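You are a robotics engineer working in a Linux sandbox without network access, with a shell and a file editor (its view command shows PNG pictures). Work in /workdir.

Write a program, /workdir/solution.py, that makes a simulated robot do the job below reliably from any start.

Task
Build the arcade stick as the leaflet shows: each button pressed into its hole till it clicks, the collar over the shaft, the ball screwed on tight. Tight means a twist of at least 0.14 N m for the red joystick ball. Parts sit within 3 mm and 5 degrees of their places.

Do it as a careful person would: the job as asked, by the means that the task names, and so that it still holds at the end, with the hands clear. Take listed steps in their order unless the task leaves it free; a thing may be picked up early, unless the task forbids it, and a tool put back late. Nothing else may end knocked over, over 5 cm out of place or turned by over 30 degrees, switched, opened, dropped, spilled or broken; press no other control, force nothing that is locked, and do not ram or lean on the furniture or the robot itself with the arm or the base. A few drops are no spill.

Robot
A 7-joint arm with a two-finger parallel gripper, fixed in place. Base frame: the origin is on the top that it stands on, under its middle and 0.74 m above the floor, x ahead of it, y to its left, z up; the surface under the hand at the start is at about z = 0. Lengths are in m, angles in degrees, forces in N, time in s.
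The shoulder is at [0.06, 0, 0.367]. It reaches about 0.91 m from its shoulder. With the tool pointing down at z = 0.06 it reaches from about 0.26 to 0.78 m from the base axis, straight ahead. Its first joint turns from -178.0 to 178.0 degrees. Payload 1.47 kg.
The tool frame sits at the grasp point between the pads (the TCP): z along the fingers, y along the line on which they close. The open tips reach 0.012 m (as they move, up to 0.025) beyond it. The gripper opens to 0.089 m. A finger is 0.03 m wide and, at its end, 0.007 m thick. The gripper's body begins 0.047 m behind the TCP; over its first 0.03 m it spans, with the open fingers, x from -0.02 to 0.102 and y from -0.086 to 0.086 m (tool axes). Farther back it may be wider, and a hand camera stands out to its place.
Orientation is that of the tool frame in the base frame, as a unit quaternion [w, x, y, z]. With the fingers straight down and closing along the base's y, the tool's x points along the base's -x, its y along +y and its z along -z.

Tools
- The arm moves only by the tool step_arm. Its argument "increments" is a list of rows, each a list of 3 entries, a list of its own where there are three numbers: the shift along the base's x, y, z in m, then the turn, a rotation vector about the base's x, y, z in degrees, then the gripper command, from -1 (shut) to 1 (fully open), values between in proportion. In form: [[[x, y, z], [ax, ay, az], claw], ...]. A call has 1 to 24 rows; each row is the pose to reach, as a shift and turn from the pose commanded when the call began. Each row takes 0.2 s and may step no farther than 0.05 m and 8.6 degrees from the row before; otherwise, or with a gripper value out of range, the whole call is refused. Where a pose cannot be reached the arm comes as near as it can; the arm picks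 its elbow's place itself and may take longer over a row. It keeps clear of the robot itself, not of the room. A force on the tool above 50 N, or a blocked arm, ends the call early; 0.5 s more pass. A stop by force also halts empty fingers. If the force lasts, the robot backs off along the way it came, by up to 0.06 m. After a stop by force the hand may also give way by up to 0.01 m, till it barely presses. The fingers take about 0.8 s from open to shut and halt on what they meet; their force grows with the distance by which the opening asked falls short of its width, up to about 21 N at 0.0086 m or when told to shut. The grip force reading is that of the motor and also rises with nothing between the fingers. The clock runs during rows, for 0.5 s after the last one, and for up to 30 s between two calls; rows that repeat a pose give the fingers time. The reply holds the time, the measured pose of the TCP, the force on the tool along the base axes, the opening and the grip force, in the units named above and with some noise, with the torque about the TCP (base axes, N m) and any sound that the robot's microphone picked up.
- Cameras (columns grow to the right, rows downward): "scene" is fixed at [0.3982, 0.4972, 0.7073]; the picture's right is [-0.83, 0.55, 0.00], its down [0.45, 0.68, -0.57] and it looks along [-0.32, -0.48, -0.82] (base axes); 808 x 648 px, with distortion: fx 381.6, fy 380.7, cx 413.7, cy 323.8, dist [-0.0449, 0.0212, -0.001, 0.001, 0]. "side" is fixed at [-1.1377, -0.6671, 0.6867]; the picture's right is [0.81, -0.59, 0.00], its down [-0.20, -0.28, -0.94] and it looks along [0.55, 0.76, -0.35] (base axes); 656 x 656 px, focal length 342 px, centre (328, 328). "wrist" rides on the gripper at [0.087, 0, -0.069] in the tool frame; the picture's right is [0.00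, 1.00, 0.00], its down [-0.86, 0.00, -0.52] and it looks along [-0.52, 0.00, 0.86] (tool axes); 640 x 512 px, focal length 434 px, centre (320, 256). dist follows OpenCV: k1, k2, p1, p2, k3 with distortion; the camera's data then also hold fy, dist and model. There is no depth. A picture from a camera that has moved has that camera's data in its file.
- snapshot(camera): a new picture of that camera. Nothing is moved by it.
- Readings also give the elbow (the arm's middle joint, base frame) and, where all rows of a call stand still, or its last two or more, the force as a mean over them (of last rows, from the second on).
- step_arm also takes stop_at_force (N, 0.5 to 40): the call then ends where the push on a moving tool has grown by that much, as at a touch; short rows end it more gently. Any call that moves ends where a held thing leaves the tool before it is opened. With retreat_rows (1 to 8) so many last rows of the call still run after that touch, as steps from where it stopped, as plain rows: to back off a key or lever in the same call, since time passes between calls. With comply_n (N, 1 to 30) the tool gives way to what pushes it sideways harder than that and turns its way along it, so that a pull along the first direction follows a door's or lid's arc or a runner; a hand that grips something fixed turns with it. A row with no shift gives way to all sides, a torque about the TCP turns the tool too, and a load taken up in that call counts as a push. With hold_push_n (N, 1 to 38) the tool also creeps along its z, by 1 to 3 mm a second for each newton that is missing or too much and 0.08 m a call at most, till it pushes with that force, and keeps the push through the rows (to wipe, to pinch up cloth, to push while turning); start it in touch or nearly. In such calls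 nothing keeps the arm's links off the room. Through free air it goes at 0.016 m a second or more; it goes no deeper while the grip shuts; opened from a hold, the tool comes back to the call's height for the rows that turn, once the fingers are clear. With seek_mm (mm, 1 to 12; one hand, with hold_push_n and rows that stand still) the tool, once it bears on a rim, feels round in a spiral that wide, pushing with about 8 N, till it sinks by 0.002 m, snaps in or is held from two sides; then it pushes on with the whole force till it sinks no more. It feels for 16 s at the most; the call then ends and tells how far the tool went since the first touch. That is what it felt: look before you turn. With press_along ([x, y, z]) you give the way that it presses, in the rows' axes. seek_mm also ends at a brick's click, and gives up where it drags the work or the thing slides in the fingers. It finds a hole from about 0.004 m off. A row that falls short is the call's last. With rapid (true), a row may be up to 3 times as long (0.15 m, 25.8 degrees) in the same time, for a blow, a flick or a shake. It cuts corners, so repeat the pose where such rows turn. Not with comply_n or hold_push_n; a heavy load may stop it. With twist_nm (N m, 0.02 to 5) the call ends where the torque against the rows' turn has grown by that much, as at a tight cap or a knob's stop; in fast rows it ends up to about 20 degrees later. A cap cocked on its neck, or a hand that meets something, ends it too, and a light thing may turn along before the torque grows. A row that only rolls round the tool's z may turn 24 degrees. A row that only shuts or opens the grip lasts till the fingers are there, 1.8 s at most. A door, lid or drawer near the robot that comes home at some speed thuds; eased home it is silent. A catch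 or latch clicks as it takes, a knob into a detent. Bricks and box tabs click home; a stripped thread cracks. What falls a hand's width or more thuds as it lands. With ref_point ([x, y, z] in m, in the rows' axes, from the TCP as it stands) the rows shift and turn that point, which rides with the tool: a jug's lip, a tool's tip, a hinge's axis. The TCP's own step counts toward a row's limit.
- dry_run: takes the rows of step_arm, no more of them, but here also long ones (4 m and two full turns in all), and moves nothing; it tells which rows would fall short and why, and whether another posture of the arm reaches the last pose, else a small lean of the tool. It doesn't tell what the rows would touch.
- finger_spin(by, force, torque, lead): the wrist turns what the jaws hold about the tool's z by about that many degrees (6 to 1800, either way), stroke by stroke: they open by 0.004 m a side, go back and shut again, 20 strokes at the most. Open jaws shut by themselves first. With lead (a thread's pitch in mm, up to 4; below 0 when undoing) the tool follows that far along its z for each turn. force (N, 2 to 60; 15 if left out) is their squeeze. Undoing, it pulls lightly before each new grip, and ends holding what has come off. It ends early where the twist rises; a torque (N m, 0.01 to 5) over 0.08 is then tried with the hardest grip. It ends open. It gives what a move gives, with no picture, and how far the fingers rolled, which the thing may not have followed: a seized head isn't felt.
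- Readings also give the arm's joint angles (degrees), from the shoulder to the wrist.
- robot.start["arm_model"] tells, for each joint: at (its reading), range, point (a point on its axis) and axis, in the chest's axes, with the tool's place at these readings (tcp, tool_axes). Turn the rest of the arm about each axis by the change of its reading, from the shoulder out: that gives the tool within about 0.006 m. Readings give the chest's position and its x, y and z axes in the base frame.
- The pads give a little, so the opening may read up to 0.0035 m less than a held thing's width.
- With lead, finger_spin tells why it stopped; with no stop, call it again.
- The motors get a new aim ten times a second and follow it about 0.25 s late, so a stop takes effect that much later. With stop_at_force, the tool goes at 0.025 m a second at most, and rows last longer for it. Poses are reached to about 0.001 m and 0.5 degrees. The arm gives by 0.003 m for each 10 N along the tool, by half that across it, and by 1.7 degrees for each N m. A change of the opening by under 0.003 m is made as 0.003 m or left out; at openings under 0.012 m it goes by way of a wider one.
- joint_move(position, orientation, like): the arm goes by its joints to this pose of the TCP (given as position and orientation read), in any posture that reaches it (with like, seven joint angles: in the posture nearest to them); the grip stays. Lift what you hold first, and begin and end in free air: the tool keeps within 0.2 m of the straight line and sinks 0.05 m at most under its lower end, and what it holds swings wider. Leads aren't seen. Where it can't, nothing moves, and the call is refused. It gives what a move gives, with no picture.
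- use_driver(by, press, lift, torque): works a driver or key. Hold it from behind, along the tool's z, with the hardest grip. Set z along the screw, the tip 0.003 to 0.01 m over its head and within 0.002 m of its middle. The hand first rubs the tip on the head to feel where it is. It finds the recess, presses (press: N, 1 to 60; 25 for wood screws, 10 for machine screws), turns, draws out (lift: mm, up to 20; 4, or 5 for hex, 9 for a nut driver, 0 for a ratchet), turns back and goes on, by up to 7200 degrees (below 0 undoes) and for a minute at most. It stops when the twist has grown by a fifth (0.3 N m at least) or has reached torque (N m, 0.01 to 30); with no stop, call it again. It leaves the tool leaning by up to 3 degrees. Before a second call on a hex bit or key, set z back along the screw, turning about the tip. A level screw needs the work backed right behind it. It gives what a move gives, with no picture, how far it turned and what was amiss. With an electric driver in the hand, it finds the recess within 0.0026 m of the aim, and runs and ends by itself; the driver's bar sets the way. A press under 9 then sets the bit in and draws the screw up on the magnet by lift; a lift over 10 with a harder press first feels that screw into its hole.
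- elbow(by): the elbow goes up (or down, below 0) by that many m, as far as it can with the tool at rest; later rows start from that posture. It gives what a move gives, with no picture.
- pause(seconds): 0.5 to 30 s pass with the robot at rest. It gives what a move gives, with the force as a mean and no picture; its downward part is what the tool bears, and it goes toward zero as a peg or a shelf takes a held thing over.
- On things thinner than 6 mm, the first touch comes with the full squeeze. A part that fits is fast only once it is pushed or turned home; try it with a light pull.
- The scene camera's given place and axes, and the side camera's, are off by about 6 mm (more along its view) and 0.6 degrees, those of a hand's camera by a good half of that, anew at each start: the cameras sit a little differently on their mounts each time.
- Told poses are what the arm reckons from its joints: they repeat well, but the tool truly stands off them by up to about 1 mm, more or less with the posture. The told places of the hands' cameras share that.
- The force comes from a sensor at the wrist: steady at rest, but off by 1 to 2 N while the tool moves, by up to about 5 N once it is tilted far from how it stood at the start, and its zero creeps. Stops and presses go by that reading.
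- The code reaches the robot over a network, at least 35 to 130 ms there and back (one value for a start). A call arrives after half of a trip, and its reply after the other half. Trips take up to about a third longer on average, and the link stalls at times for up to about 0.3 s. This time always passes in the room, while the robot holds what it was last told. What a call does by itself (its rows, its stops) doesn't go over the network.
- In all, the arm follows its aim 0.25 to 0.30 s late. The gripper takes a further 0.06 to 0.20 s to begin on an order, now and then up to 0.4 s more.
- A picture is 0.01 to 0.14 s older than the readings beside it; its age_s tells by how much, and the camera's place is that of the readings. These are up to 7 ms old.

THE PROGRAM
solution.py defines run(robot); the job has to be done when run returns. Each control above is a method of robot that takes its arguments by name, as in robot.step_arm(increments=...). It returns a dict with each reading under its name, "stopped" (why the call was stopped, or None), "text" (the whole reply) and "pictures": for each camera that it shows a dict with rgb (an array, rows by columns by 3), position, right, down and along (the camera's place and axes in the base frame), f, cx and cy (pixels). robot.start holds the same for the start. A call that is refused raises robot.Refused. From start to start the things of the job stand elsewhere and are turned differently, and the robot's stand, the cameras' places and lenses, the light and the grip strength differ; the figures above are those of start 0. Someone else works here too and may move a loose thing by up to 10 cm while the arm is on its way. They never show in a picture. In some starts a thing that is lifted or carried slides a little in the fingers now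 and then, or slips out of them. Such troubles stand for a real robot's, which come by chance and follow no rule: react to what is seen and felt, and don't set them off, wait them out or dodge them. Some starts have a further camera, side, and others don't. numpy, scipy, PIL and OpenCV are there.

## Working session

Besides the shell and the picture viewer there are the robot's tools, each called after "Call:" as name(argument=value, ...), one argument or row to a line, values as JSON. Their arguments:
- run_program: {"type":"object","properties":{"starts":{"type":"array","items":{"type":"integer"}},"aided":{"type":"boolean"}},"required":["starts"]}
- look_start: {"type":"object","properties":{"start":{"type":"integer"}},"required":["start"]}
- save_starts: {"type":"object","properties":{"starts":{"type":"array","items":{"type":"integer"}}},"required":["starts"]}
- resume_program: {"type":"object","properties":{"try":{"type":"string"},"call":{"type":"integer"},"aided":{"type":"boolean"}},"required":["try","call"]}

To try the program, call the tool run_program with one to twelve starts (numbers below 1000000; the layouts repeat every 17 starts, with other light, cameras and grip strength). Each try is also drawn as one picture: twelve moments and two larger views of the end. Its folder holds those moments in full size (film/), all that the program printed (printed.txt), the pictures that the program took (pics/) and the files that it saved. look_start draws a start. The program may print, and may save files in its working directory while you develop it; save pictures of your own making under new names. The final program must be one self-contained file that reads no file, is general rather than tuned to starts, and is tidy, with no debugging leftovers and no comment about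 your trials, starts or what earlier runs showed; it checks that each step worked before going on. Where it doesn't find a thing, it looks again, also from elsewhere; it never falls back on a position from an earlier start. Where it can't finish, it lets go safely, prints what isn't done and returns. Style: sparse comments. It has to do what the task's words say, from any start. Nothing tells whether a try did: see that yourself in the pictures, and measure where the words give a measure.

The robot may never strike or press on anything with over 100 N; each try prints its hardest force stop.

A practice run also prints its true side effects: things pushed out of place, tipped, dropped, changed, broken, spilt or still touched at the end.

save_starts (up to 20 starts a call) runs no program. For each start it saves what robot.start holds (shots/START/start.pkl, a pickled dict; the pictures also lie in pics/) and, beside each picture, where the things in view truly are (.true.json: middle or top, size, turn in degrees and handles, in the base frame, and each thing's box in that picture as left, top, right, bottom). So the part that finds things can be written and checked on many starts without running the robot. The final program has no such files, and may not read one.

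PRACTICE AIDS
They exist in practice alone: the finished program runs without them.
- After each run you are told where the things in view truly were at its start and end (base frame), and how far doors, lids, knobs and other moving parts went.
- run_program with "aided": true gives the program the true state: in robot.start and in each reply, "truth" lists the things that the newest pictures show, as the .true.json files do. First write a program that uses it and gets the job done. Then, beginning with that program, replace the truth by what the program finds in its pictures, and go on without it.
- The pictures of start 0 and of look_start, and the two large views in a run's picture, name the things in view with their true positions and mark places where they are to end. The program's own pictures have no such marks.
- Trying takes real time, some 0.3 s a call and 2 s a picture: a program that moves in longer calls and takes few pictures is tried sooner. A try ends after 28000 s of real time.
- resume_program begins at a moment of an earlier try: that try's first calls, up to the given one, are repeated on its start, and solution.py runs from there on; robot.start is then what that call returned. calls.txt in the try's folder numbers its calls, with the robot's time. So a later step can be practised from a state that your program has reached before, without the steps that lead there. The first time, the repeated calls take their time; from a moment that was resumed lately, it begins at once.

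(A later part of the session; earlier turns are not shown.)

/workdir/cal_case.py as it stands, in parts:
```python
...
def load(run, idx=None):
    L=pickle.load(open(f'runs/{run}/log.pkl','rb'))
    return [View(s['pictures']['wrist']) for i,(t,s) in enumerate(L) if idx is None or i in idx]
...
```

View /workdir/v/m.jpg

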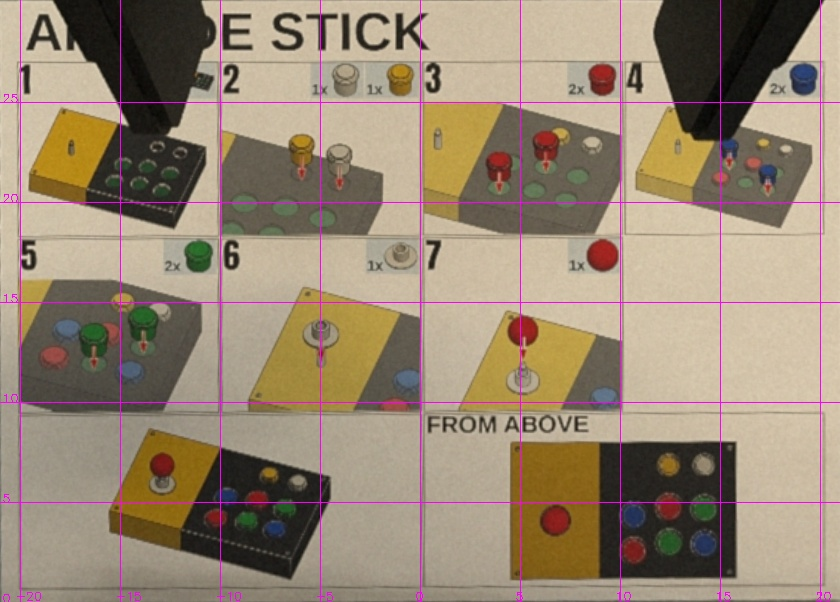

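```bash
cd /workdir; ls; ls src runs; cat src/a_head.py src/b_view.py src/c_case.py
```

```text
base.py
cal.pkl
cal_case.py
cal_part.py
geo.py
kin.py
mont.py
pics
runs
shots
solution.py
src
start0
t_case.py
t_leaf.py
v
runs:
002_start9
003_start9
004_start2
005_start9
006_start2
007_start9

src:
a_head.py
b_view.py
c_case.py
"""Builds the arcade stick: eight snap-in buttons, the dust collar and the ball top."""
import cv2
import numpy as np
from scipy.optimize import least_squares
from scipy.spatial.transform import Rotation

UP = np.array([0.0, 0.0, 1.0])

# Case frame: x from the stick to the buttons, y towards COIN and START.
PANEL = 0.049
CASE_HALF = (0.14, 0.085)
YELLOW_END = -0.03
SHAFT = (-0.085, -0.012)
SHAFT_TOP = 0.082
HEXAGON = 0.0437

# The leaflet's steps in order: colour, hole, hole radius.
HOLES = [
    ("white", (0.100, 0.056), 0.012), ("yellow", (0.056, 0.056), 0.012),
    ("red", (0.056, 0.004), 0.015), ("red", (0.012, -0.050), 0.015),
    ("blue", (0.012, -0.006), 0.015), ("blue", (0.100, -0.042), 0.015),
    ("green", (0.100, 0.002), 0.015), ("green", (0.056, -0.040), 0.015),
]


def unit(v):
    v = np.asarray(v, float)
    return v / np.maximum(np.linalg.norm(v, axis=-1, keepdims=True), 1e-12)


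def turn(rotvec):
    return Rotation.from_rotvec(rotvec).as_matrix()


def wrap(angle):
    return (angle + np.pi) % (2 * np.pi) - np.pi


def to_base(pose, points):
    """Points given in a frame (x, y, yaw) that lies on the table, in the base frame."""
    return np.asarray(points, float) @ turn(UP * pose[2]).T + [pose[0], pose[1], 0.0]


def to_local(pose, points):
    return (np.asarray(points, float) - [pose[0], pose[1], 0.0]) @ turn(UP * pose[2])


class View:
    """A picture with its camera; fix holds the mount's error (shift, turn) in camera axes."""

    def __init__(self, picture, fix=None):
        self.rgb = np.asarray(picture["rgb"], np.float32)
        self.told = np.array(picture["position"], float)
        axes = np.array([picture["right"], picture["down"], picture["along"]], float).T
        self.told_axes = Rotation.from_matrix(axes).as_matrix()
        self.focal = np.array([picture["f"], picture.get("fy", picture["f"])], float)
        self.centre = np.array([picture["cx"], picture["cy"]], float) - 0.5
        self.dist = np.array(picture.get("dist", np.zeros(5)), float)
        self.free = np.ones(self.rgb.shape[:2], np.uint8)
        self.correct(np.zeros(6) if fix is None else fix)

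    def correct(self, fix):
        self.eye = self.told + self.told_axes @ fix[:3]
        self.axes = self.told_axes @ turn(fix[3:])

    def project(self, points):
        local = (np.asarray(points, float) - self.eye) @ self.axes
        n = local[..., :2] / np.maximum(local[..., 2:], 1e-3)
        if self.dist.any():
            k1, k2, p1, p2, k3 = self.dist[:5]
            x, y = np.clip(n[..., 0], -3, 3), np.clip(n[..., 1], -3, 3)
            r2 = x * x + y * y
            gain = 1 + r2 * (k1 + r2 * (k2 + r2 * k3))
            n = np.stack([x * gain + 2 * p1 * x * y + p2 * (r2 + 2 * x * x),
                          y * gain + p1 * (r2 + 2 * y * y) + 2 * p2 * x * y], -1)
        return n * self.focal + self.centre

    def on_level(self, pixels, z):
        matrix = np.array([[self.focal[0], 0, self.centre[0]], [0, self.focal[1], self.centre[1]], [0, 0, 1]])
        n = cv2.undistortPoints(np.asarray(pixels, float).reshape(-1, 1, 2), matrix, self.dist).reshape(-1, 2)
        rays = np.c_[n, np.ones(len(n))] @ self.axes.T
        return self.eye + rays * ((z - self.eye[2]) / np.minimum(rays[:, 2:], -1e-3))

    def sample(self, image, pixels):
        pixels = np.clip(pixels, -9999, 9999).astype(np.float32)
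        return cv2.remap(image, pixels[..., 0], pixels[..., 1], cv2.INTER_LINEAR)

    def sees(self, pixels):
        height, width = self.free.shape
        u, v = np.round(np.clip(pixels[..., 0], -1, width)), np.round(np.clip(pixels[..., 1], -1, height))
        inside = (u >= 2) & (u < width - 2) & (v >= 2) & (v < height - 2)
        return inside & (self.free[(v * inside).astype(int), (u * inside).astype(int)] > 0)

    def hide(self, points):
        hull = cv2.convexHull(np.clip(self.project(points), -3000, 3000).astype(np.int32))
        cv2.fillConvexPoly(self.free, hull, 0)

    def scale(self, point):
        """Pixels per metre at a point."""
        return self.focal[0] / max((point - self.eye) @ self.axes[:, 2], 0.02)


def find_edges(view, image, points, outward, tangents, span):
    """Looks across each model edge for the nearest strong step; a one-channel image must fall outwards."""
    pixels = view.project(points)
    along = unit(view.project(points + 1e-4 * tangents) - pixels)
    normals = np.c_[along[:, 1], -along[:, 0]]
    normals *= np.sign(np.sum(normals * (view.project(points + 1e-4 * outward) - pixels), 1) + 1e-12)[:, None]
    steps = np.arange(-span - 1.5, span + 1.6, 0.5)
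    line = pixels[:, None] + steps[:, None] * normals[:, None]
    profile = sum(view.sample(image, line + k * along[:, None]) for k in (-2, -1, 0, 1, 2)) / 5
    drop = profile[:, :-4] - profile[:, 4:]
    drop = np.linalg.norm(drop, axis=2) / np.sqrt(3) if drop.ndim == 3 else np.maximum(drop, 0)
    steps = steps[2:-2]
    peak = (drop[:, 1:-1] >= drop[:, :-2]) & (drop[:, 1:-1] > drop[:, 2:])
    best = np.argmax(peak * drop[:, 1:-1] * np.exp(-0.5 * (steps[1:-1] / span) ** 2), 1) + 1
    rows = np.arange(len(pixels))
    a, b, c = drop[rows, best - 1], drop[rows, best], drop[rows, best + 1]
    offset = steps[best] + 0.25 * np.clip((c - a) / np.maximum(2 * b - a - c, 1e-6), -1, 1)
    seen = view.sees(pixels) & view.sees(line[:, 0]) & view.sees(line[:, -1])
    return pixels + offset[:, None] * normals, normals, b * peak[rows, best - 1], seen


def circle(radius, z, count, centre=(0.0, 0.0)):
    """Points, outward directions and tangents of a level circle."""
    a = (np.arange(count) + 0.5) * 2 * np.pi / count
    outward = np.c_[np.cos(a), np.sin(a), np.zeros(count)]
    return np.stack([outward * radius + [centre[0], centre[1], z], outward, np.cross(UP, outward)], 1)


def segment(a, b, pitch=0.003):
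    a, b = np.asarray(a, float), np.asarray(b, float)
    count = max(2, int(np.linalg.norm(b - a) / pitch))
    points = a + np.linspace(0.06, 0.94, count)[:, None] * (b - a)
    tangents = np.tile(unit(b - a), (count, 1))
    return np.stack([points, np.cross(tangents, UP), tangents], 1)


def robust(residuals, width):
    return np.sign(residuals) * width * np.sqrt(np.log1p((residuals / width) ** 2))


def tone(rgb, colour):
    """One channel in which a thing of this colour is bright."""
    r, g, b = rgb[..., 0], rgb[..., 1], rgb[..., 2]
    if colour == "white":
        return np.minimum(np.minimum(r, g), b)
    if colour == "yellow":
        return np.minimum(r, 1.3 * g) - b
    if colour == "red":
        return r - 1.15 * g
    return g - 0.8 * r - 0.2 * b if colour == "green" else b - 0.8 * r - 0.2 * g


def likeness(rgb, colour):
    """From 0 to 1, how surely each pixel has this colour."""
    r, g, b = (rgb[..., i] + 8 for i in range(3))
    if colour == "yellow":
        ratio = np.minimum(np.minimum(r, g) / b / 1.3, 2.1 * np.minimum(g / r, r / g))
    elif colour == "red":
        ratio = r / np.maximum(g, b) / 1.45
    elif colour == "green":
        ratio = np.minimum(g / r / 1.1, 1.08 * g / b)
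    else:
        ratio = np.minimum(b / r / 1.15, 1.06 * b / g)
    return np.clip((ratio - 1.05) / 0.25, 0, 1)


def level_map(view, z, centre, half, cell):
    """The picture laid flat on the level z: its colours, which cells are seen, and their places."""
    steps = np.arange(-half, half, cell)
    x, y = np.meshgrid(centre[0] + steps, centre[1] + steps)
    places = np.stack([x, y, np.full_like(x, z)], -1)
    pixels = view.project(places)
    return view.sample(cv2.GaussianBlur(view.rgb, (0, 0), 1.0), pixels), view.sees(pixels), places


def case_kernels(yaw, cell):
    steps = np.arange(-0.2, 0.2001, cell)
    u, v = np.meshgrid(steps, steps)
    x, y = u * np.cos(yaw) + v * np.sin(yaw), v * np.cos(yaw) - u * np.sin(yaw)
    dx, dy = abs(x - SHAFT[0]), abs(y - SHAFT[1])
    hexagon = np.maximum(dx, 0.5 * dx + 0.866 * dy) < 0.866 * HEXAGON
    top = (abs(x) < CASE_HALF[0]) & (abs(y) < CASE_HALF[1])
    around = ~top & (abs(x) < CASE_HALF[0] + 0.03) & (abs(y) < CASE_HALF[1] + 0.03)
    yellow, black, hexagon, around = (np.float32(m / m.sum()) for m in (
        top & (x < YELLOW_END) & ~hexagon, top & (x > YELLOW_END), hexagon, around))
    return yellow - 0.5 * hexagon - 0.7 * black - 0.5 * around, 0.15 * (yellow + around - hexagon) - 0.15 * black


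def search_case(view):
    """The best match for the yellow and black top: its pose and a score of up to about 1.3."""
    pose, half, yaws = np.array([0.3, 0.0, 0.0]), 0.85, np.radians(np.arange(0, 360, 6))
    for cell in (0.008, 0.002):
        rgb, seen, places = level_map(view, PANEL, pose, half, cell)
        if seen.sum() < 50:
            return pose, 0.0
        light = np.log(rgb[..., :2].mean(2) + 5)
        light = np.float32(np.clip(light - np.percentile(light[seen], 60), -1.5, 0.5) * seen)
        yellow = np.float32(likeness(rgb, "yellow") * seen)
        score = -np.inf
        for yaw in yaws:
            first, second = case_kernels(yaw, cell)
            match = cv2.matchTemplate(yellow, first, cv2.TM_CCORR) + cv2.matchTemplate(light, second, cv2.TM_CCORR)
            i, j = np.unravel_index(match.argmax(), match.shape)
            if match[i, j] > score:
                score, best = match[i, j], np.r_[places[i + len(first) // 2, j + len(first) // 2, :2], yaw]
        pose, half, yaws = best, 0.225, best[2] + np.radians(np.arange(-6, 6.1, 1))
    return pose, float(score)


def case_edges(eye, filled):
    """Edges of the case's top, and of its foot where a wall faces the eye (case frame)."""
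    edges = [circle(radius, PANEL, 36, place) for i, (_, place, radius) in enumerate(HOLES) if i not in filled]
    corners = circle(HEXAGON, PANEL, 6, SHAFT)[:, 0]
    edges += [segment(corners[i - 1], corners[i]) for i in range(6)]
    a, b = CASE_HALF
    edges.append(segment((YELLOW_END, -b, PANEL), (YELLOW_END, b, PANEL), 0.004))
    for side in (-1, 1):
        if side * eye[0] < a - 0.005:
            edges.append(segment((side * a, -b, PANEL), (side * a, b, PANEL), 0.005))
        if side * eye[1] < b - 0.005:
            edges.append(segment((-a, side * b, PANEL), (a, side * b, PANEL), 0.005))
    return np.concatenate(edges)


def fit_case(views, pose, filled=(), fix=None):
    """Fits the case to its edges, and with a fix given the camera's mount too.

    Returns the pose, the fix and the share of edges met in the worst view (0 where they leave the pose loose)."""
    start = np.r_[pose, [] if fix is None else fix]
    spread = np.r_[0.01, 0.01, 0.05, [] if fix is None else [0.004] * 3 + [0.007] * 3]
    models = [case_edges(to_local(pose, view.eye), filled) for view in views]
    x = start.copy()

    def misses(x):
        out = []
        for view, (points, targets, normals) in zip(views, found):
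            if fix is not None:
                view.correct(x[3:])
            out.append(np.sum((view.project(to_base(x, points)) - targets) * normals, 1))
        return out

    for span in (16, 10, 6, 3, 2, 2):
        found, counts, spin = [], [], turn(UP * x[2]).T
        for view, model in zip(views, models):
            targets, normals, strength, seen = find_edges(
                view, view.rgb, to_base(x, model[:, 0]), model[:, 1] @ spin, model[:, 2] @ spin, span)
            good = seen & (strength > 4)
            found.append((model[good, 0], targets[good], normals[good]))
            counts.append(seen.sum())
        if min(len(points) for points, _, _ in found) < 40:
            return np.array(pose), fix, 0.0
        result = least_squares(lambda x: np.r_[robust(np.concatenate(misses(x)), span / 4), (x - start) / spread],
                               x, x_scale=spread, max_nfev=8)
        x = result.x
    share = min(np.sum(abs(miss) < 0.9) / count for miss, count in zip(misses(x), counts))
    loose = np.sqrt(np.diag(np.linalg.inv(result.jac.T @ result.jac))[:2].max()) > 0.001
    return x[:3], None if fix is None else x[3:], 0.0 if loose else float(share)
```

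```bash
cd /workdir; cat base.py; echo ------; cat solution.py | sed -n '/^def run/,$p'; echo -----; cat mont.py; echo ----; cat kin.py; echo ---; cat cal_part.py
```

```text
import pickle
import numpy as np
from scipy.spatial.transform import Rotation as Rot

def rot_of(q):
    return Rot.from_quat([q[1], q[2], q[3], q[0]])

def down(yaw, pitch=0.0):
    return Rot.from_euler('z', yaw, degrees=True) * Rot.from_euler('y', 180 + pitch, degrees=True)

class Arm:
    def __init__(self, robot):
        self.robot = robot; self.r = robot.start; self.claw = 1.0; self.log = []
    @property
    def p(self): return np.array(self.r['position'])
    @property
    def R(self): return rot_of(self.r['orientation'])
    def step(self, rows, **kw):
        self.r = self.robot.step_arm(increments=rows, **kw)
        return self.r
    def rows(self, p, R=None, claw=None, ds=0.04, da=8.0):
        d = np.array(p) - self.p
        rv = np.degrees(((R if R is not None else self.R) * self.R.inv()).as_rotvec())
        n = int(max(1, np.ceil(np.linalg.norm(d) / ds), np.ceil(np.linalg.norm(rv) / da)))
        c = self.claw if claw is None else claw
        return [[(d * k / n).tolist(), (rv * k / n).tolist(), c] for k in range(1, n + 1)]
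    def go(self, p, R=None, claw=None, ds=0.04, **kw):
        if claw is not None: self.claw = claw
        for _ in range(4):
            rows = self.rows(p, R, None, ds)
            self.step(rows[:24], **kw)
            if len(rows) <= 24 or self.r['stopped']: break
        return self.r
    def snap(self, tag, cam='wrist'):
        s = self.robot.snapshot(camera=cam)
        self.log.append((tag, s))
        return s
    def show(self, tag=''):
        r = self.r
        print(tag, 't', r['time'], r['position'], r['orientation'], 'F', r['ft_force'], 'T', r['wrist_torque'], 'w', r['grip_width'], r['finger_force'], 'J', r.get('joint angles'), r['stopped'])
    def save(self):
        pickle.dump(self.log, open('log.pkl', 'wb'))

def claw(w): return 2 * w / 0.089 - 1
def tr(r, name):
    return [(t['centre'], t['tilt'], t['yaw']) for t in r.get('truth', []) if name in t['name']]
def hold(a, n=3):
    a.step([[[0,0,0],[0,0,0],a.claw]] * n)
def goto(a, p, R=None, c=None):
    a.go(p, R, c); hold(a, 2); a.go(p, R); hold(a, 1)
def quat(R):
    q = R.as_quat(); return [q[3], q[0], q[1], q[2]]
def jm(a, p, R, like):
    try:
        a.r = a.robot.joint_move(position=list(map(float, p)), orientation=quat(R), like=like)
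    except a.robot.Refused as e:
        print('refused', e)
def extra(r):
    return [l for l in r['text'].split('\n') if l.split(':')[0] not in ('time','position','orientation','ft_force','wrist_torque','grip_width','finger_force','joint angles','elbow','chest position','chest axes','mean force') and not l.startswith('joints allow')]
def dry(a, p, R):
    return a.robot.dry_run(increments=[a.rows(p, R)[-1]])['text'].replace('would fall short: row 1 (row 1: ', '')
------
def run(robot):
    a = Arm(robot)
    D = down(60)
    jm(a, [0.36, 0.3, 0.25], D, [30, 0, 0, 140, 0, 40, 150])
    c = np.array([0.356, 0.23, 0]); Rc = Rot.from_euler('z', -91, degrees=True)
    h = c + Rc.apply([-0.086, -0.010, 0]); print(h)
    b = np.array([0.378, 0.455, 0])
    goto(a, b + [0, 0, 0.09], D, claw(0.035)); a.snap('pre')
    goto(a, b + [0, 0, 0.036], D); a.show('down'); a.snap('down')
    a.claw = -1; hold(a, 1); a.show('shut')
    goto(a, b + [0, 0, 0.13], D); a.show('lift'); s = a.snap('lift'); print(tr(s, 'collar'))
    goto(a, h + [0, 0, 0.125], D); a.show('over'); s = a.snap('over'); print(tr(s, 'collar'))
    for z in np.arange(0.114, 0.075, -0.004):
        a.go(h + [0, 0, z], D, stop_at_force=6); a.show('ins'); print(extra(a.r))
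        if a.r['stopped']: break
    s = a.snap('in'); print(tr(s, 'collar'))
    a.claw = claw(0.03); hold(a, 1); a.show('open')
    goto(a, h + [0, 0, 0.13], D, claw(0.05)); s = a.snap('up'); print(tr(s, 'collar'))
    b = np.array([0.374, 0.527, 0])
    goto(a, b + [0, 0, 0.13], D); 
    goto(a, b + [0, 0, 0.037], D); a.show('down'); a.snap('down')
    a.claw = -1; hold(a, 1); a.show('shut')
    goto(a, b + [0, 0, 0.135], D); a.show('lift'); s = a.snap('lift'); print(tr(s, 'ball'))
    goto(a, h + [0, 0, 0.125], D); a.show('over'); s = a.snap('over'); print(tr(s, 'ball'))
    for z in np.arange(0.116, 0.095, -0.002):
        a.go(h + [0, 0, z], D, stop_at_force=4); a.show('ins'); print(extra(a.r))
        if a.r['stopped']: break
    s = a.snap('in'); print(tr(s, 'ball'))
    for i in range(3):
        a.r = robot.finger_spin(by=1080, force=20, torque=0.2, lead=1.0); a.show('spin'); print(extra(a.r), list(a.r))
        s = a.snap('spun'); print(tr(s, 'ball'), tr(s, 'case'))
        if 'twist' in a.r['text']: break
    a.claw = claw(0.05)
    goto(a, h + [0, 0, 0.16]); s = a.snap('up'); print(tr(s, 'ball'), tr(s, 'case'))
    a.save()
-----
import sys, cv2, numpy as np, glob, os
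def mont(files, out, cols=3, scale=1.0):
    ims=[]
    for f in files:
        im=cv2.imread(f)
        im=cv2.resize(im,(int(640*scale),int(512*scale)),interpolation=cv2.INTER_AREA)
        cv2.putText(im,os.path.basename(f)[:3],(5,20),0,0.6,(0,255,255),2); ims.append(im)
    while len(ims)%cols: ims.append(ims[0]*0)
    cv2.imwrite(out,np.vstack([np.hstack(ims[i:i+cols]) for i in range(0,len(ims),cols)]),[cv2.IMWRITE_JPEG_QUALITY,92])
if __name__=='__main__':
    d=sys.argv[1]; ids=sys.argv[2].split(',')
    cols=int(sys.argv[3]) if len(sys.argv)>3 else 3
    sc=float(sys.argv[4]) if len(sys.argv)>4 else 1.0
    mont([glob.glob(f'{d}/pics/{int(i):03d}_*.png')[-1] for i in ids],'v/m.jpg',cols,sc)
----
import pickle, numpy as np
from scipy.spatial.transform import Rotation as Rot
def rodr(w,a):
    K=np.array([[0,-w[2],w[1]],[w[2],0,-w[0]],[-w[1],w[0],0]])
    return np.eye(3)+np.sin(a)*K+(1-np.cos(a))*K@K
class Kin:
    def __init__(s,start):
        m=start['arm_model']; c=np.array(start['chest position']); A=np.array(start['chest axes']).T
        s.q0=np.radians(m['at']); s.lim=np.radians(m['range'])
        s.pt=np.array(m['point'])@A.T+c; s.ax=np.array(m['axis'])@A.T; s.ax/=np.linalg.norm(s.ax,axis=1)[:,None]
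        s.tcp=A@np.array(m['tcp'])+c; s.R0=Rot.from_matrix(A@np.array(m['tool_axes']).T).as_matrix()
    def fk(s,q):
        R=np.eye(3); t=np.zeros(3); P=[]; W=[]
        for i in range(7):
            P.append(R@s.pt[i]+t); W.append(R@s.ax[i])
            Ri=rodr(s.ax[i],q[i]-s.q0[i]); t=t+R@(s.pt[i]-Ri@s.pt[i]); R=R@Ri
        return R@s.tcp+t, R@s.R0, np.array(P), np.array(W)
    def ik(s,p,R,q,fix=None,it=100):
        q=np.array(q,float)
        for _ in range(it):
            x,Rm,P,W=s.fk(q)
            e=np.r_[p-x,0.3*Rot.from_matrix(R@Rm.T).as_rotvec()]
            if np.linalg.norm(e)<1e-5: break
            J=np.vstack([np.cross(W,x-P).T,0.3*W.T])
            if fix is not None: J[:,fix]=0
            d=J.T@np.linalg.solve(J@J.T+1e-5*np.eye(6),e)
            q+=d*min(1,0.3/np.abs(d).max())
        return (q+np.pi)%(2*np.pi)-np.pi,np.linalg.norm(e)
def down(yaw,pitch=0): return (Rot.from_euler('z',yaw,degrees=True)*Rot.from_euler('y',180+pitch,degrees=True)).as_matrix()
if __name__=='__main__':
    np.set_printoptions(precision=3,suppress=True,linewidth=150)
    k=Kin(pickle.load(open('shots/0/start.pkl','rb')))
    x,R,P,W=k.fk(np.zeros(7)); print(x,R,P,W,sep='\n')
    for r in (0.15,0.2,0.25,0.3,0.4,0.5):
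      for seed in ([0,0,0,140,0,40,0],[0,20,0,140,170,-20,170]):
        for j3 in (0,20,40,60):
            sd=np.radians(seed); sd[2]=np.radians(j3); sd[0]=-np.radians(j3)
            q,e=k.ik(np.array([0.06+r,0,0.075]),down(180),sd,fix=2)
            print(r,np.round(np.degrees(q)),round(e,4),k.fk(q)[2][3])
---
exec(open('src/a_head.py').read()); exec(open('src/b_view.py').read())
import pickle
np.set_printoptions(precision=2,suppress=True,linewidth=160)
fix=pickle.load(open('cal.pkl','rb'))[28:34]
def load(run):
    L=pickle.load(open(f'runs/{run}/log.pkl','rb'))
    return [View(s['pictures']['wrist'],fix) for i,(t,s) in enumerate(L)]
V=load('003_start9'); W=load('005_start9'); X=load('007_start9')
def crop(v,c,circles,size=80,k=4):
    u=v.project(np.array(c)+[0,0,0.012]); u0=np.round(u-size).astype(int)
    im=cv2.warpAffine((255*(v.rgb/255)**0.7).astype(np.uint8)[:,:,::-1].copy(),np.array([[k,0,-k*u0[0]],[0,k,-k*u0[1]]],float),(2*size*k,2*size*k),flags=cv2.INTER_CUBIC)
    for r,z in circles:
        for p in (v.project(circle(r,z,40)[:,0]+c)-u0)*k: cv2.circle(im,tuple(int(round(a)) for a in p),1,(255,0,255) ,-1)
    return im
big=[(0.0147,0),(0.017,0.022),(0.017,0.025),(0.0125,0.026),(0.0125,0.029)]
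small=[(0.0117,0),(0.014,0.022),(0.014,0.025),(0.0095,0.026),(0.0095,0.029)]
col=[(0.019,0),(0.019,0.002),(0.009,0.016),(0.005,0.016)]
ims=[crop(V[11],[0.323,0.4515,0.005],big),crop(V[9],[0.323,0.4515,0.005],big),crop(V[13],[0.377,-0.065,0.005],small),crop(W[2],[0.322,-0.069,0.005],small,80),crop(V[9],[0.378,0.455,0.005],col),crop(X[1],[0.378,0.455,0.005],col)]
cv2.imwrite('v/m.jpg',np.vstack([np.hstack(ims[:3]),np.hstack(ims[3:])]))
```

View /workdir/start0/pics/000_scene.png

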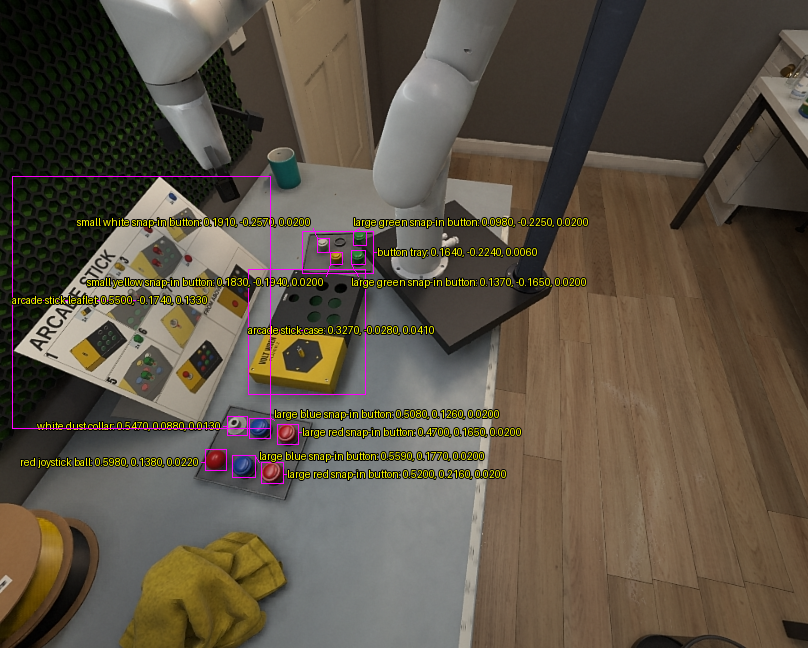

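```bash
cd /workdir; ls runs/003_start9/pics runs/005_start9/pics runs/007_start9/pics | grep png | tr '\n' ' '; python3 -c "
import pickle
for r in ['003_start9','005_start9','007_start9']:
    L=pickle.load(open(f'runs/{r}/log.pkl','rb'))
    print(r,[(i,t,s['position'][2]) for i,(t,s) in enumerate(L)])
"; cat cal_case.py; cat t_leaf.py; cat geo.py
```

```text
000_scene.png 000_side.png 000_wrist.png 002_wrist.png 004_wrist.png 006_wrist.png 008_wrist.png 012_wrist.png 014_wrist.png 016_wrist.png 019_wrist.png 023_wrist.png 025_wrist.png 027_wrist.png 029_wrist.png 033_wrist.png 036_wrist.png 039_wrist.png 000_scene.png 000_side.png 000_wrist.png 005_wrist.png 010_wrist.png 012_wrist.png 014_wrist.png 017_wrist.png 021_wrist.png 026_wrist.png 031_wrist.png 034_wrist.png 036_wrist.png 038_wrist.png 058_wrist.png 000_scene.png 000_side.png 000_wrist.png 007_wrist.png 013_wrist.png 020_wrist.png 026_wrist.png 029_wrist.png 036_wrist.png 047_wrist.png 054_wrist.png 060_wrist.png 063_wrist.png 066_wrist.png 069_wrist.png 072_wrist.png 077_wrist.png exec(open('src/a_head.py').read()); exec(open('src/b_view.py').read())
import pickle
np.set_printoptions(precision=2,suppress=True,linewidth=160)
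def load(run, idx=None):
    L=pickle.load(open(f'runs/{run}/log.pkl','rb'))
    return [View(s['pictures']['wrist']) for i,(t,s) in enumerate(L) if idx is None or i in idx]
def hide_fingers(v,w=0.089):
    R=v.told_axes@np.array([[0,-0.856,-0.517],[1,0,0],[0,-0.517,0.856]]).T; p=v.told-R@[0.087,0,-0.069]
    for s in (-1,1):
        v.hide(p+np.array([[x,s*y,z] for x in(-.02,.02) for y in (w/2-.004,w/2+.014) for z in (-0.03,0.018)])@R.T)
        v.hide(p+np.array([[x,s*y,z] for x in(-.02,.024) for y in (w/2-.004,.09) for z in (-0.04,-0.01)])@R.T)
sets=[(load('003_start9',[0,1,2,3,4,5]),[0.356,0.23,np.radians(-91)]),(load('006_start2',[0,1,2,3,4,5,6,7,8,9,10]),[0.265,0.003,np.radians(-103)])]
for vs,_ in sets:
    for v in vs: hide_fingers(v)
g0=np.r_[np.array([h[1] for h in HOLES]).ravel(),0.012,0.015,SHAFT,HEXAGON,YELLOW_END,0.14,0.085,PANEL]
def model(g):
    z=g[24]; out=[]
    for i in range(8): out.append(circle(g[16+(i>1)],z,40,g[2*i:2*i+2]))
    hx=circle(g[20],z,6,g[18:20])[:,0]
    for i in range(6): out.append(segment(hx[i-1],hx[i],0.0028)[:13])
    out.append(segment((g[21],-.08,z),(g[21],.08,z)))
    a,b=g[22],g[23]
    out+= [segment((a,-.08,z),(a,.08,z)),segment((-a,-.08,z),(-a,.08,z)),segment((-.135,b,z),(.135,b,z)),segment((-.135,-b,z),(.135,-b,z))]
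    return np.concatenate(out), np.concatenate([[i]*len(o) for i,o in enumerate(out)])
x=np.r_[g0,np.concatenate([np.r_[p,np.zeros(6)] for _,p in sets]),np.zeros(2*sum(len(s[0]) for s in sets))]
x0=x.copy()
sig=np.r_[np.full(24,0.002),1e-5,np.tile(np.r_[0.01,0.01,0.05,[0.003]*3,[0.006]*3],len(sets)),np.full(2*sum(len(s[0]) for s in sets),0.0003)]
def each(x):
    k=25+9*len(sets)
    for j,(vs,_) in enumerate(sets):
        s=x[25+9*j:34+9*j]
        for v in vs:
            v.correct(s[3:]); yield v,s[:3]+np.r_[x[k:k+2],0]; k+=2
for span in (14,8,4,2.5,2,2):
    M,lab=model(x[:25]); obs=[]
    for v,pose in each(x):
        R=turn(UP*pose[2])
        t,n,s,seen=find_edges(v,v.rgb,to_base(pose,M[:,0]),M[:,1]@R.T,M[:,2]@R.T,span)
        e=to_local(pose,v.eye)
        ok=seen&(s>5)
        ok&=~((lab==15)&(e[0]>0.14))&~((lab==16)&(e[0]<-0.14))&~((lab==17)&(e[1]>0.085))&~((lab==18)&(e[1]<-0.085))
        obs.append((t[ok],n[ok],ok))
    def res(x,raw=False):
        M,_=model(x[:25]); r=[]
        for (v,pose),(t,n,ok) in zip(each(x),obs):
            r.append(np.sum((v.project(to_base(pose,M[ok,0]))-t)*n,1))
        if raw: return r
        r=np.concatenate(r); c=span/4
        return np.r_[np.sign(r)*c*np.sqrt(np.log1p((r/c)**2)),(x-x0)/sig]
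    x=least_squares(res,x,x_scale=sig,max_nfev=8).x
    r=res(x,True); print(span,[(len(a),round(float(np.median(np.abs(a))),2)) for a in r if len(a)])
print(x[:16].reshape(8,2)*1000, x[16:25]*1000)
for j in range(len(sets)):
    s=x[25+9*j:34+9*j]; print(s[:2]*1000,np.degrees(s[2]),s[3:6]*1000,np.degrees(s[6:]))
print(x[25+9*len(sets):].reshape(-1,2).T*1000)
pickle.dump(x,open('cal.pkl','wb'))
for f in 'a_head b_view c_case'.split(): exec(open(f'src/{f}.py').read())
import pickle,json,time
np.set_printoptions(precision=4,suppress=True,linewidth=160)
fix=pickle.load(open('cal.pkl','rb'))[28:34]
L=pickle.load(open('runs/003_start9/log.pkl','rb'))
v=View(L[-1][1]['pictures']['wrist'],fix)
uv=np.array([(601,23),(39,37),(27,444),(624,441)],float)
def pts(x,u,w): return to_base(x[:3],np.stack([u,w*np.cos(x[4]),x[3]+w*np.sin(x[4])],-1))
r=least_squares(lambda x:(v.project(pts(x,np.array([-.21,.21,.21,-.21]),np.array([0,0,x[5],x[5]])))-uv).ravel(),[0.49,0.2,-1.53,0,1.0,0.3])
x=r.x;print(x,np.degrees(x[[2,4]]),r.fun)
u,w=np.meshgrid(np.arange(-0.21,0.21,0.0005),np.arange(x[5],0,-0.0005))
im=v.sample(v.rgb,v.project(pts(x,u,w)))[:,:,::-1].astype(np.uint8).copy()
for a in range(-20,21,5): cv2.putText(im,str(a),(int((a+21)*20)-5,im.shape[0]-2),0,0.4,(255,0,255)); cv2.line(im,(int((a+21)*20),0),(int((a+21)*20),999),(255,0,255))
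for a in range(0,30,5): yy=im.shape[0]-a*20; cv2.putText(im,str(a),(2,yy),0,0.4,(255,0,255)); cv2.line(im,(0,yy),(999,yy),(255,0,255))
cv2.imwrite('v/m.jpg',im)
import pickle, numpy as np, cv2
from scipy.spatial.transform import Rotation as Rot
def proj(pic, P):
    d=np.asarray(P,float)-pic['position']
    z=d@pic['along']
    return np.stack([pic['cx']+pic['f']*(d@pic['right'])/z, pic['cy']+pic['f']*(d@pic['down'])/z],-1)
def rect(pic,c,yaw,z,hw=0.16,hh=0.10,res=0.0004):
    u,v=np.meshgrid(np.arange(-hw,hw,res),np.arange(hh,-hh,-res))
    a=np.radians(yaw)
    P=np.stack([c[0]+u*np.cos(a)-v*np.sin(a),c[1]+u*np.sin(a)+v*np.cos(a),u*0+z],-1)
    m=proj(pic,P).astype(np.float32)
    return cv2.remap(pic['rgb'][:,:,::-1].copy(),m[...,0],m[...,1],cv2.INTER_LINEAR)
def ray(pic,uv):
    uv=np.asarray(uv,float).reshape(-1,1,2)
    K=np.array([[pic['f'],0,pic['cx']],[0,pic.get('fy',pic['f']),pic['cy']],[0,0,1]])
    n=cv2.undistortPoints(uv,K,np.asarray(pic.get('dist',np.zeros(5)),float)).reshape(-1,2)
    return n[:,:1]*pic['right']+n[:,1:]*pic['down']+pic['along']
def hit(pic,uv,z):
    d=ray(pic,uv); return pic['position']+d*((z-pic['position'][2])/d[:,2])[:,None]Traceback (most recent call last):
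  File "<string>", line 5, in <module>
    print(r,[(i,t,s['position'][2]) for i,(t,s) in enumerate(L)])
                  ~^^^^^^^^^^^^
KeyError: 'position'
```

```bash
cd /workdir; cat > dump_log.py <<'E'
import pickle,sys,cv2,numpy as np
L=pickle.load(open(sys.argv[1]+'/log.pkl','rb')); ids=[int(i) for i in sys.argv[2].split(',')]; cols=int(sys.argv[3])
ims=[np.ascontiguousarray(L[i][1]['pictures']['wrist']['rgb'][:,:,::-1]) for i in ids]
for i,im in zip(ids,ims): cv2.putText(im,str(i),(5,20),0,0.6,(0,255,255),2)
while len(ims)%cols: ims.append(ims[0]*0)
cv2.imwrite('v/m.jpg',np.vstack([np.hstack(ims[i:i+cols]) for i in range(0,len(ims),cols)]),[cv2.IMWRITE_JPEG_QUALITY,92])
E
python3 dump_log.py runs/003_start9 0,8,9,11,12,14 3
```

```text
(no output)
```

View /workdir/v/m.jpg

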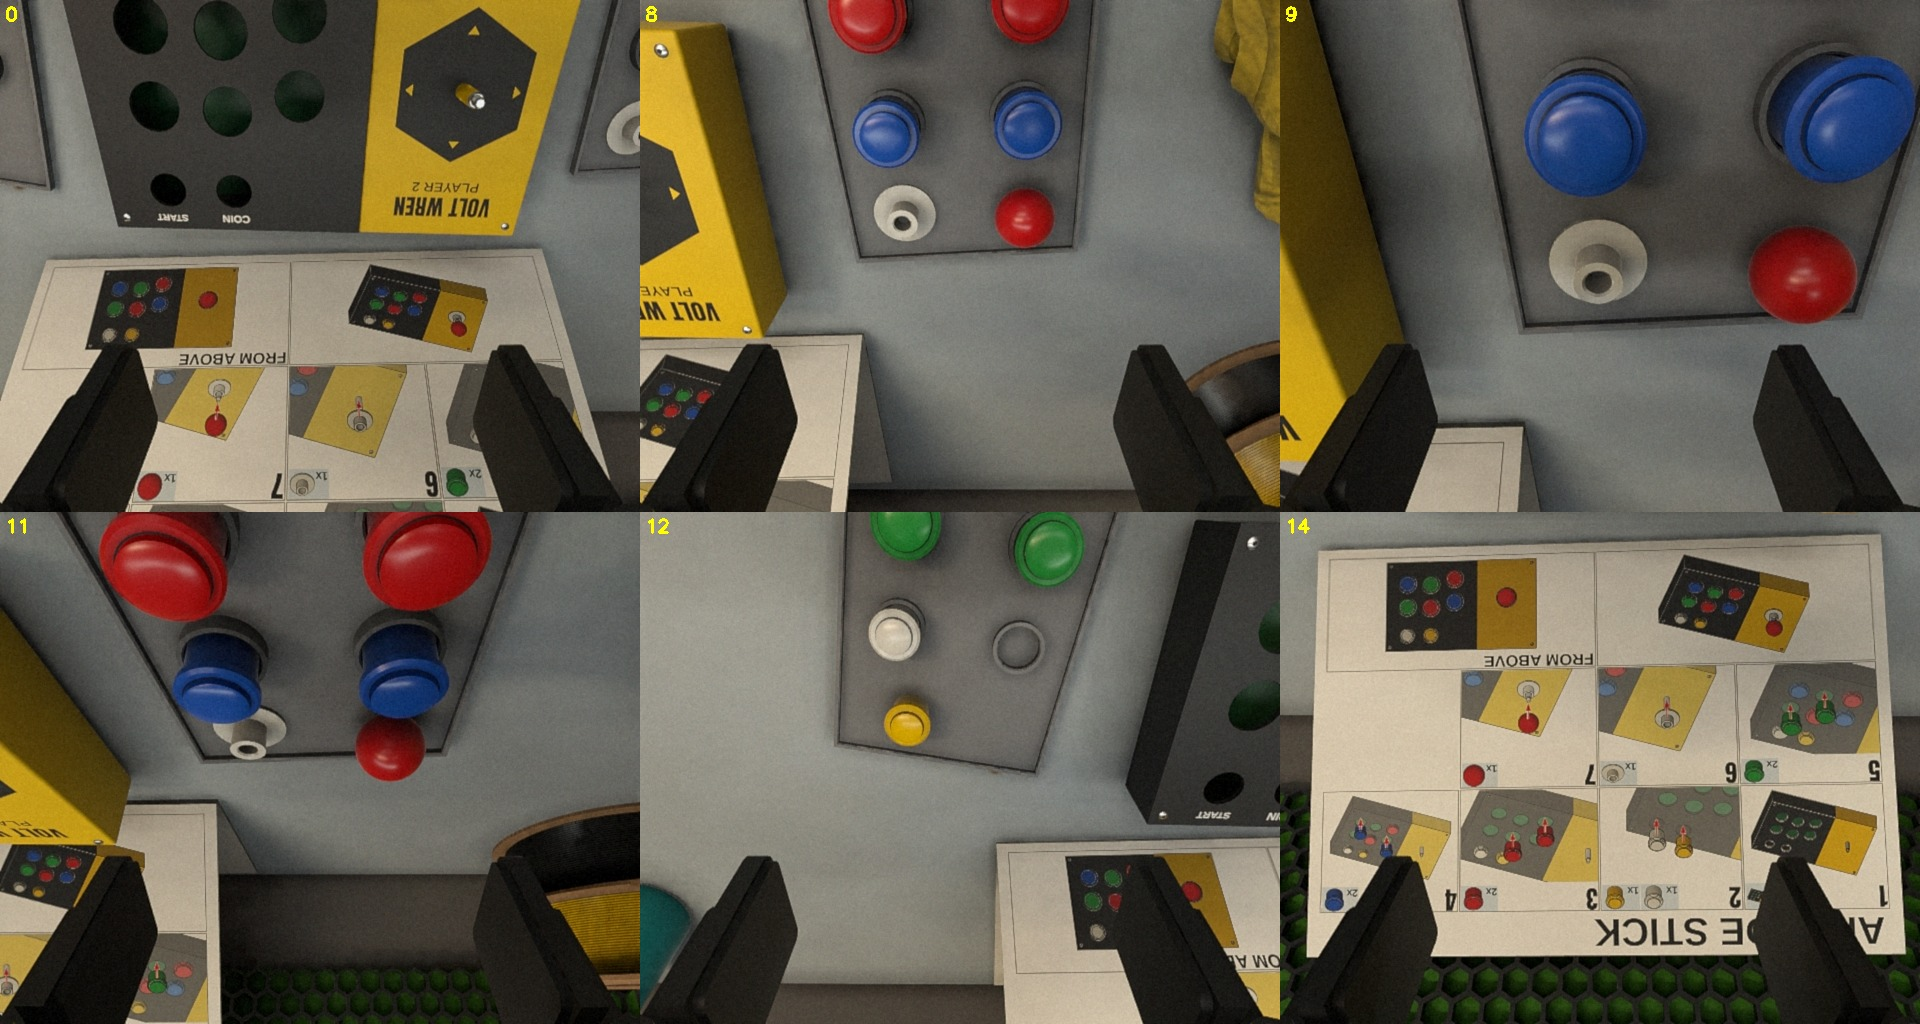

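```bash
cd /workdir; python3 -c "
import pickle
for r in ['005_start9','007_start9']:
    L=pickle.load(open(f'runs/{r}/log.pkl','rb'))
    print(r,[(i,t,round(s['pictures']['wrist']['position'][2]-0.069,3)) for i,(t,s) in enumerate(L)], list(L[0][1].keys()), list(L[0][1]['pictures']['wrist'].keys()))
"; python3 dump_log.py runs/005_start9 1,2,3,5,7,11 3; cp v/m.jpg v/m1.jpg; python3 dump_log.py runs/007_start9 1,3,5,6,8,13 3; cp v/m.jpg v/m2.jpg
```

```text
005_start9 [(0, 'pre', np.float64(0.15)), (1, 'above', np.float64(0.075)), (2, 'down', np.float64(0.048)), (3, 'shut', np.float64(0.049)), (4, 'lift', np.float64(0.15)), (5, 'over', np.float64(0.13)), (6, 'over', np.float64(0.095)), (7, 'in', np.float64(0.084)), (8, 'open', np.float64(0.085)), (9, 'up', np.float64(0.11)), (10, 'closed', np.float64(0.11)), (11, 'up', np.float64(0.097))] ['stopped', 'text', 'taken', 'truth', 'pictures'] ['position', 'right', 'down', 'along', 'f', 'cx', 'cy', 'age_s', 'rgb']
007_start9 [(0, 'pre', np.float64(0.09)), (1, 'down', np.float64(0.036)), (2, 'lift', np.float64(0.131)), (3, 'over', np.float64(0.124)), (4, 'in', np.float64(0.112)), (5, 'up', np.float64(0.13)), (6, 'down', np.float64(0.037)), (7, 'lift', np.float64(0.135)), (8, 'over', np.float64(0.125)), (9, 'in', np.float64(0.115)), (10, 'spun', np.float64(0.113)), (11, 'spun', np.float64(0.111)), (12, 'spun', np.float64(0.109)), (13, 'up', np.float64(0.16))] ['stopped', 'text', 'taken', 'truth', 'pictures'] ['position', 'right', 'down', 'along', 'f', 'cx', 'cy', 'age_s', 'rgb']
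```

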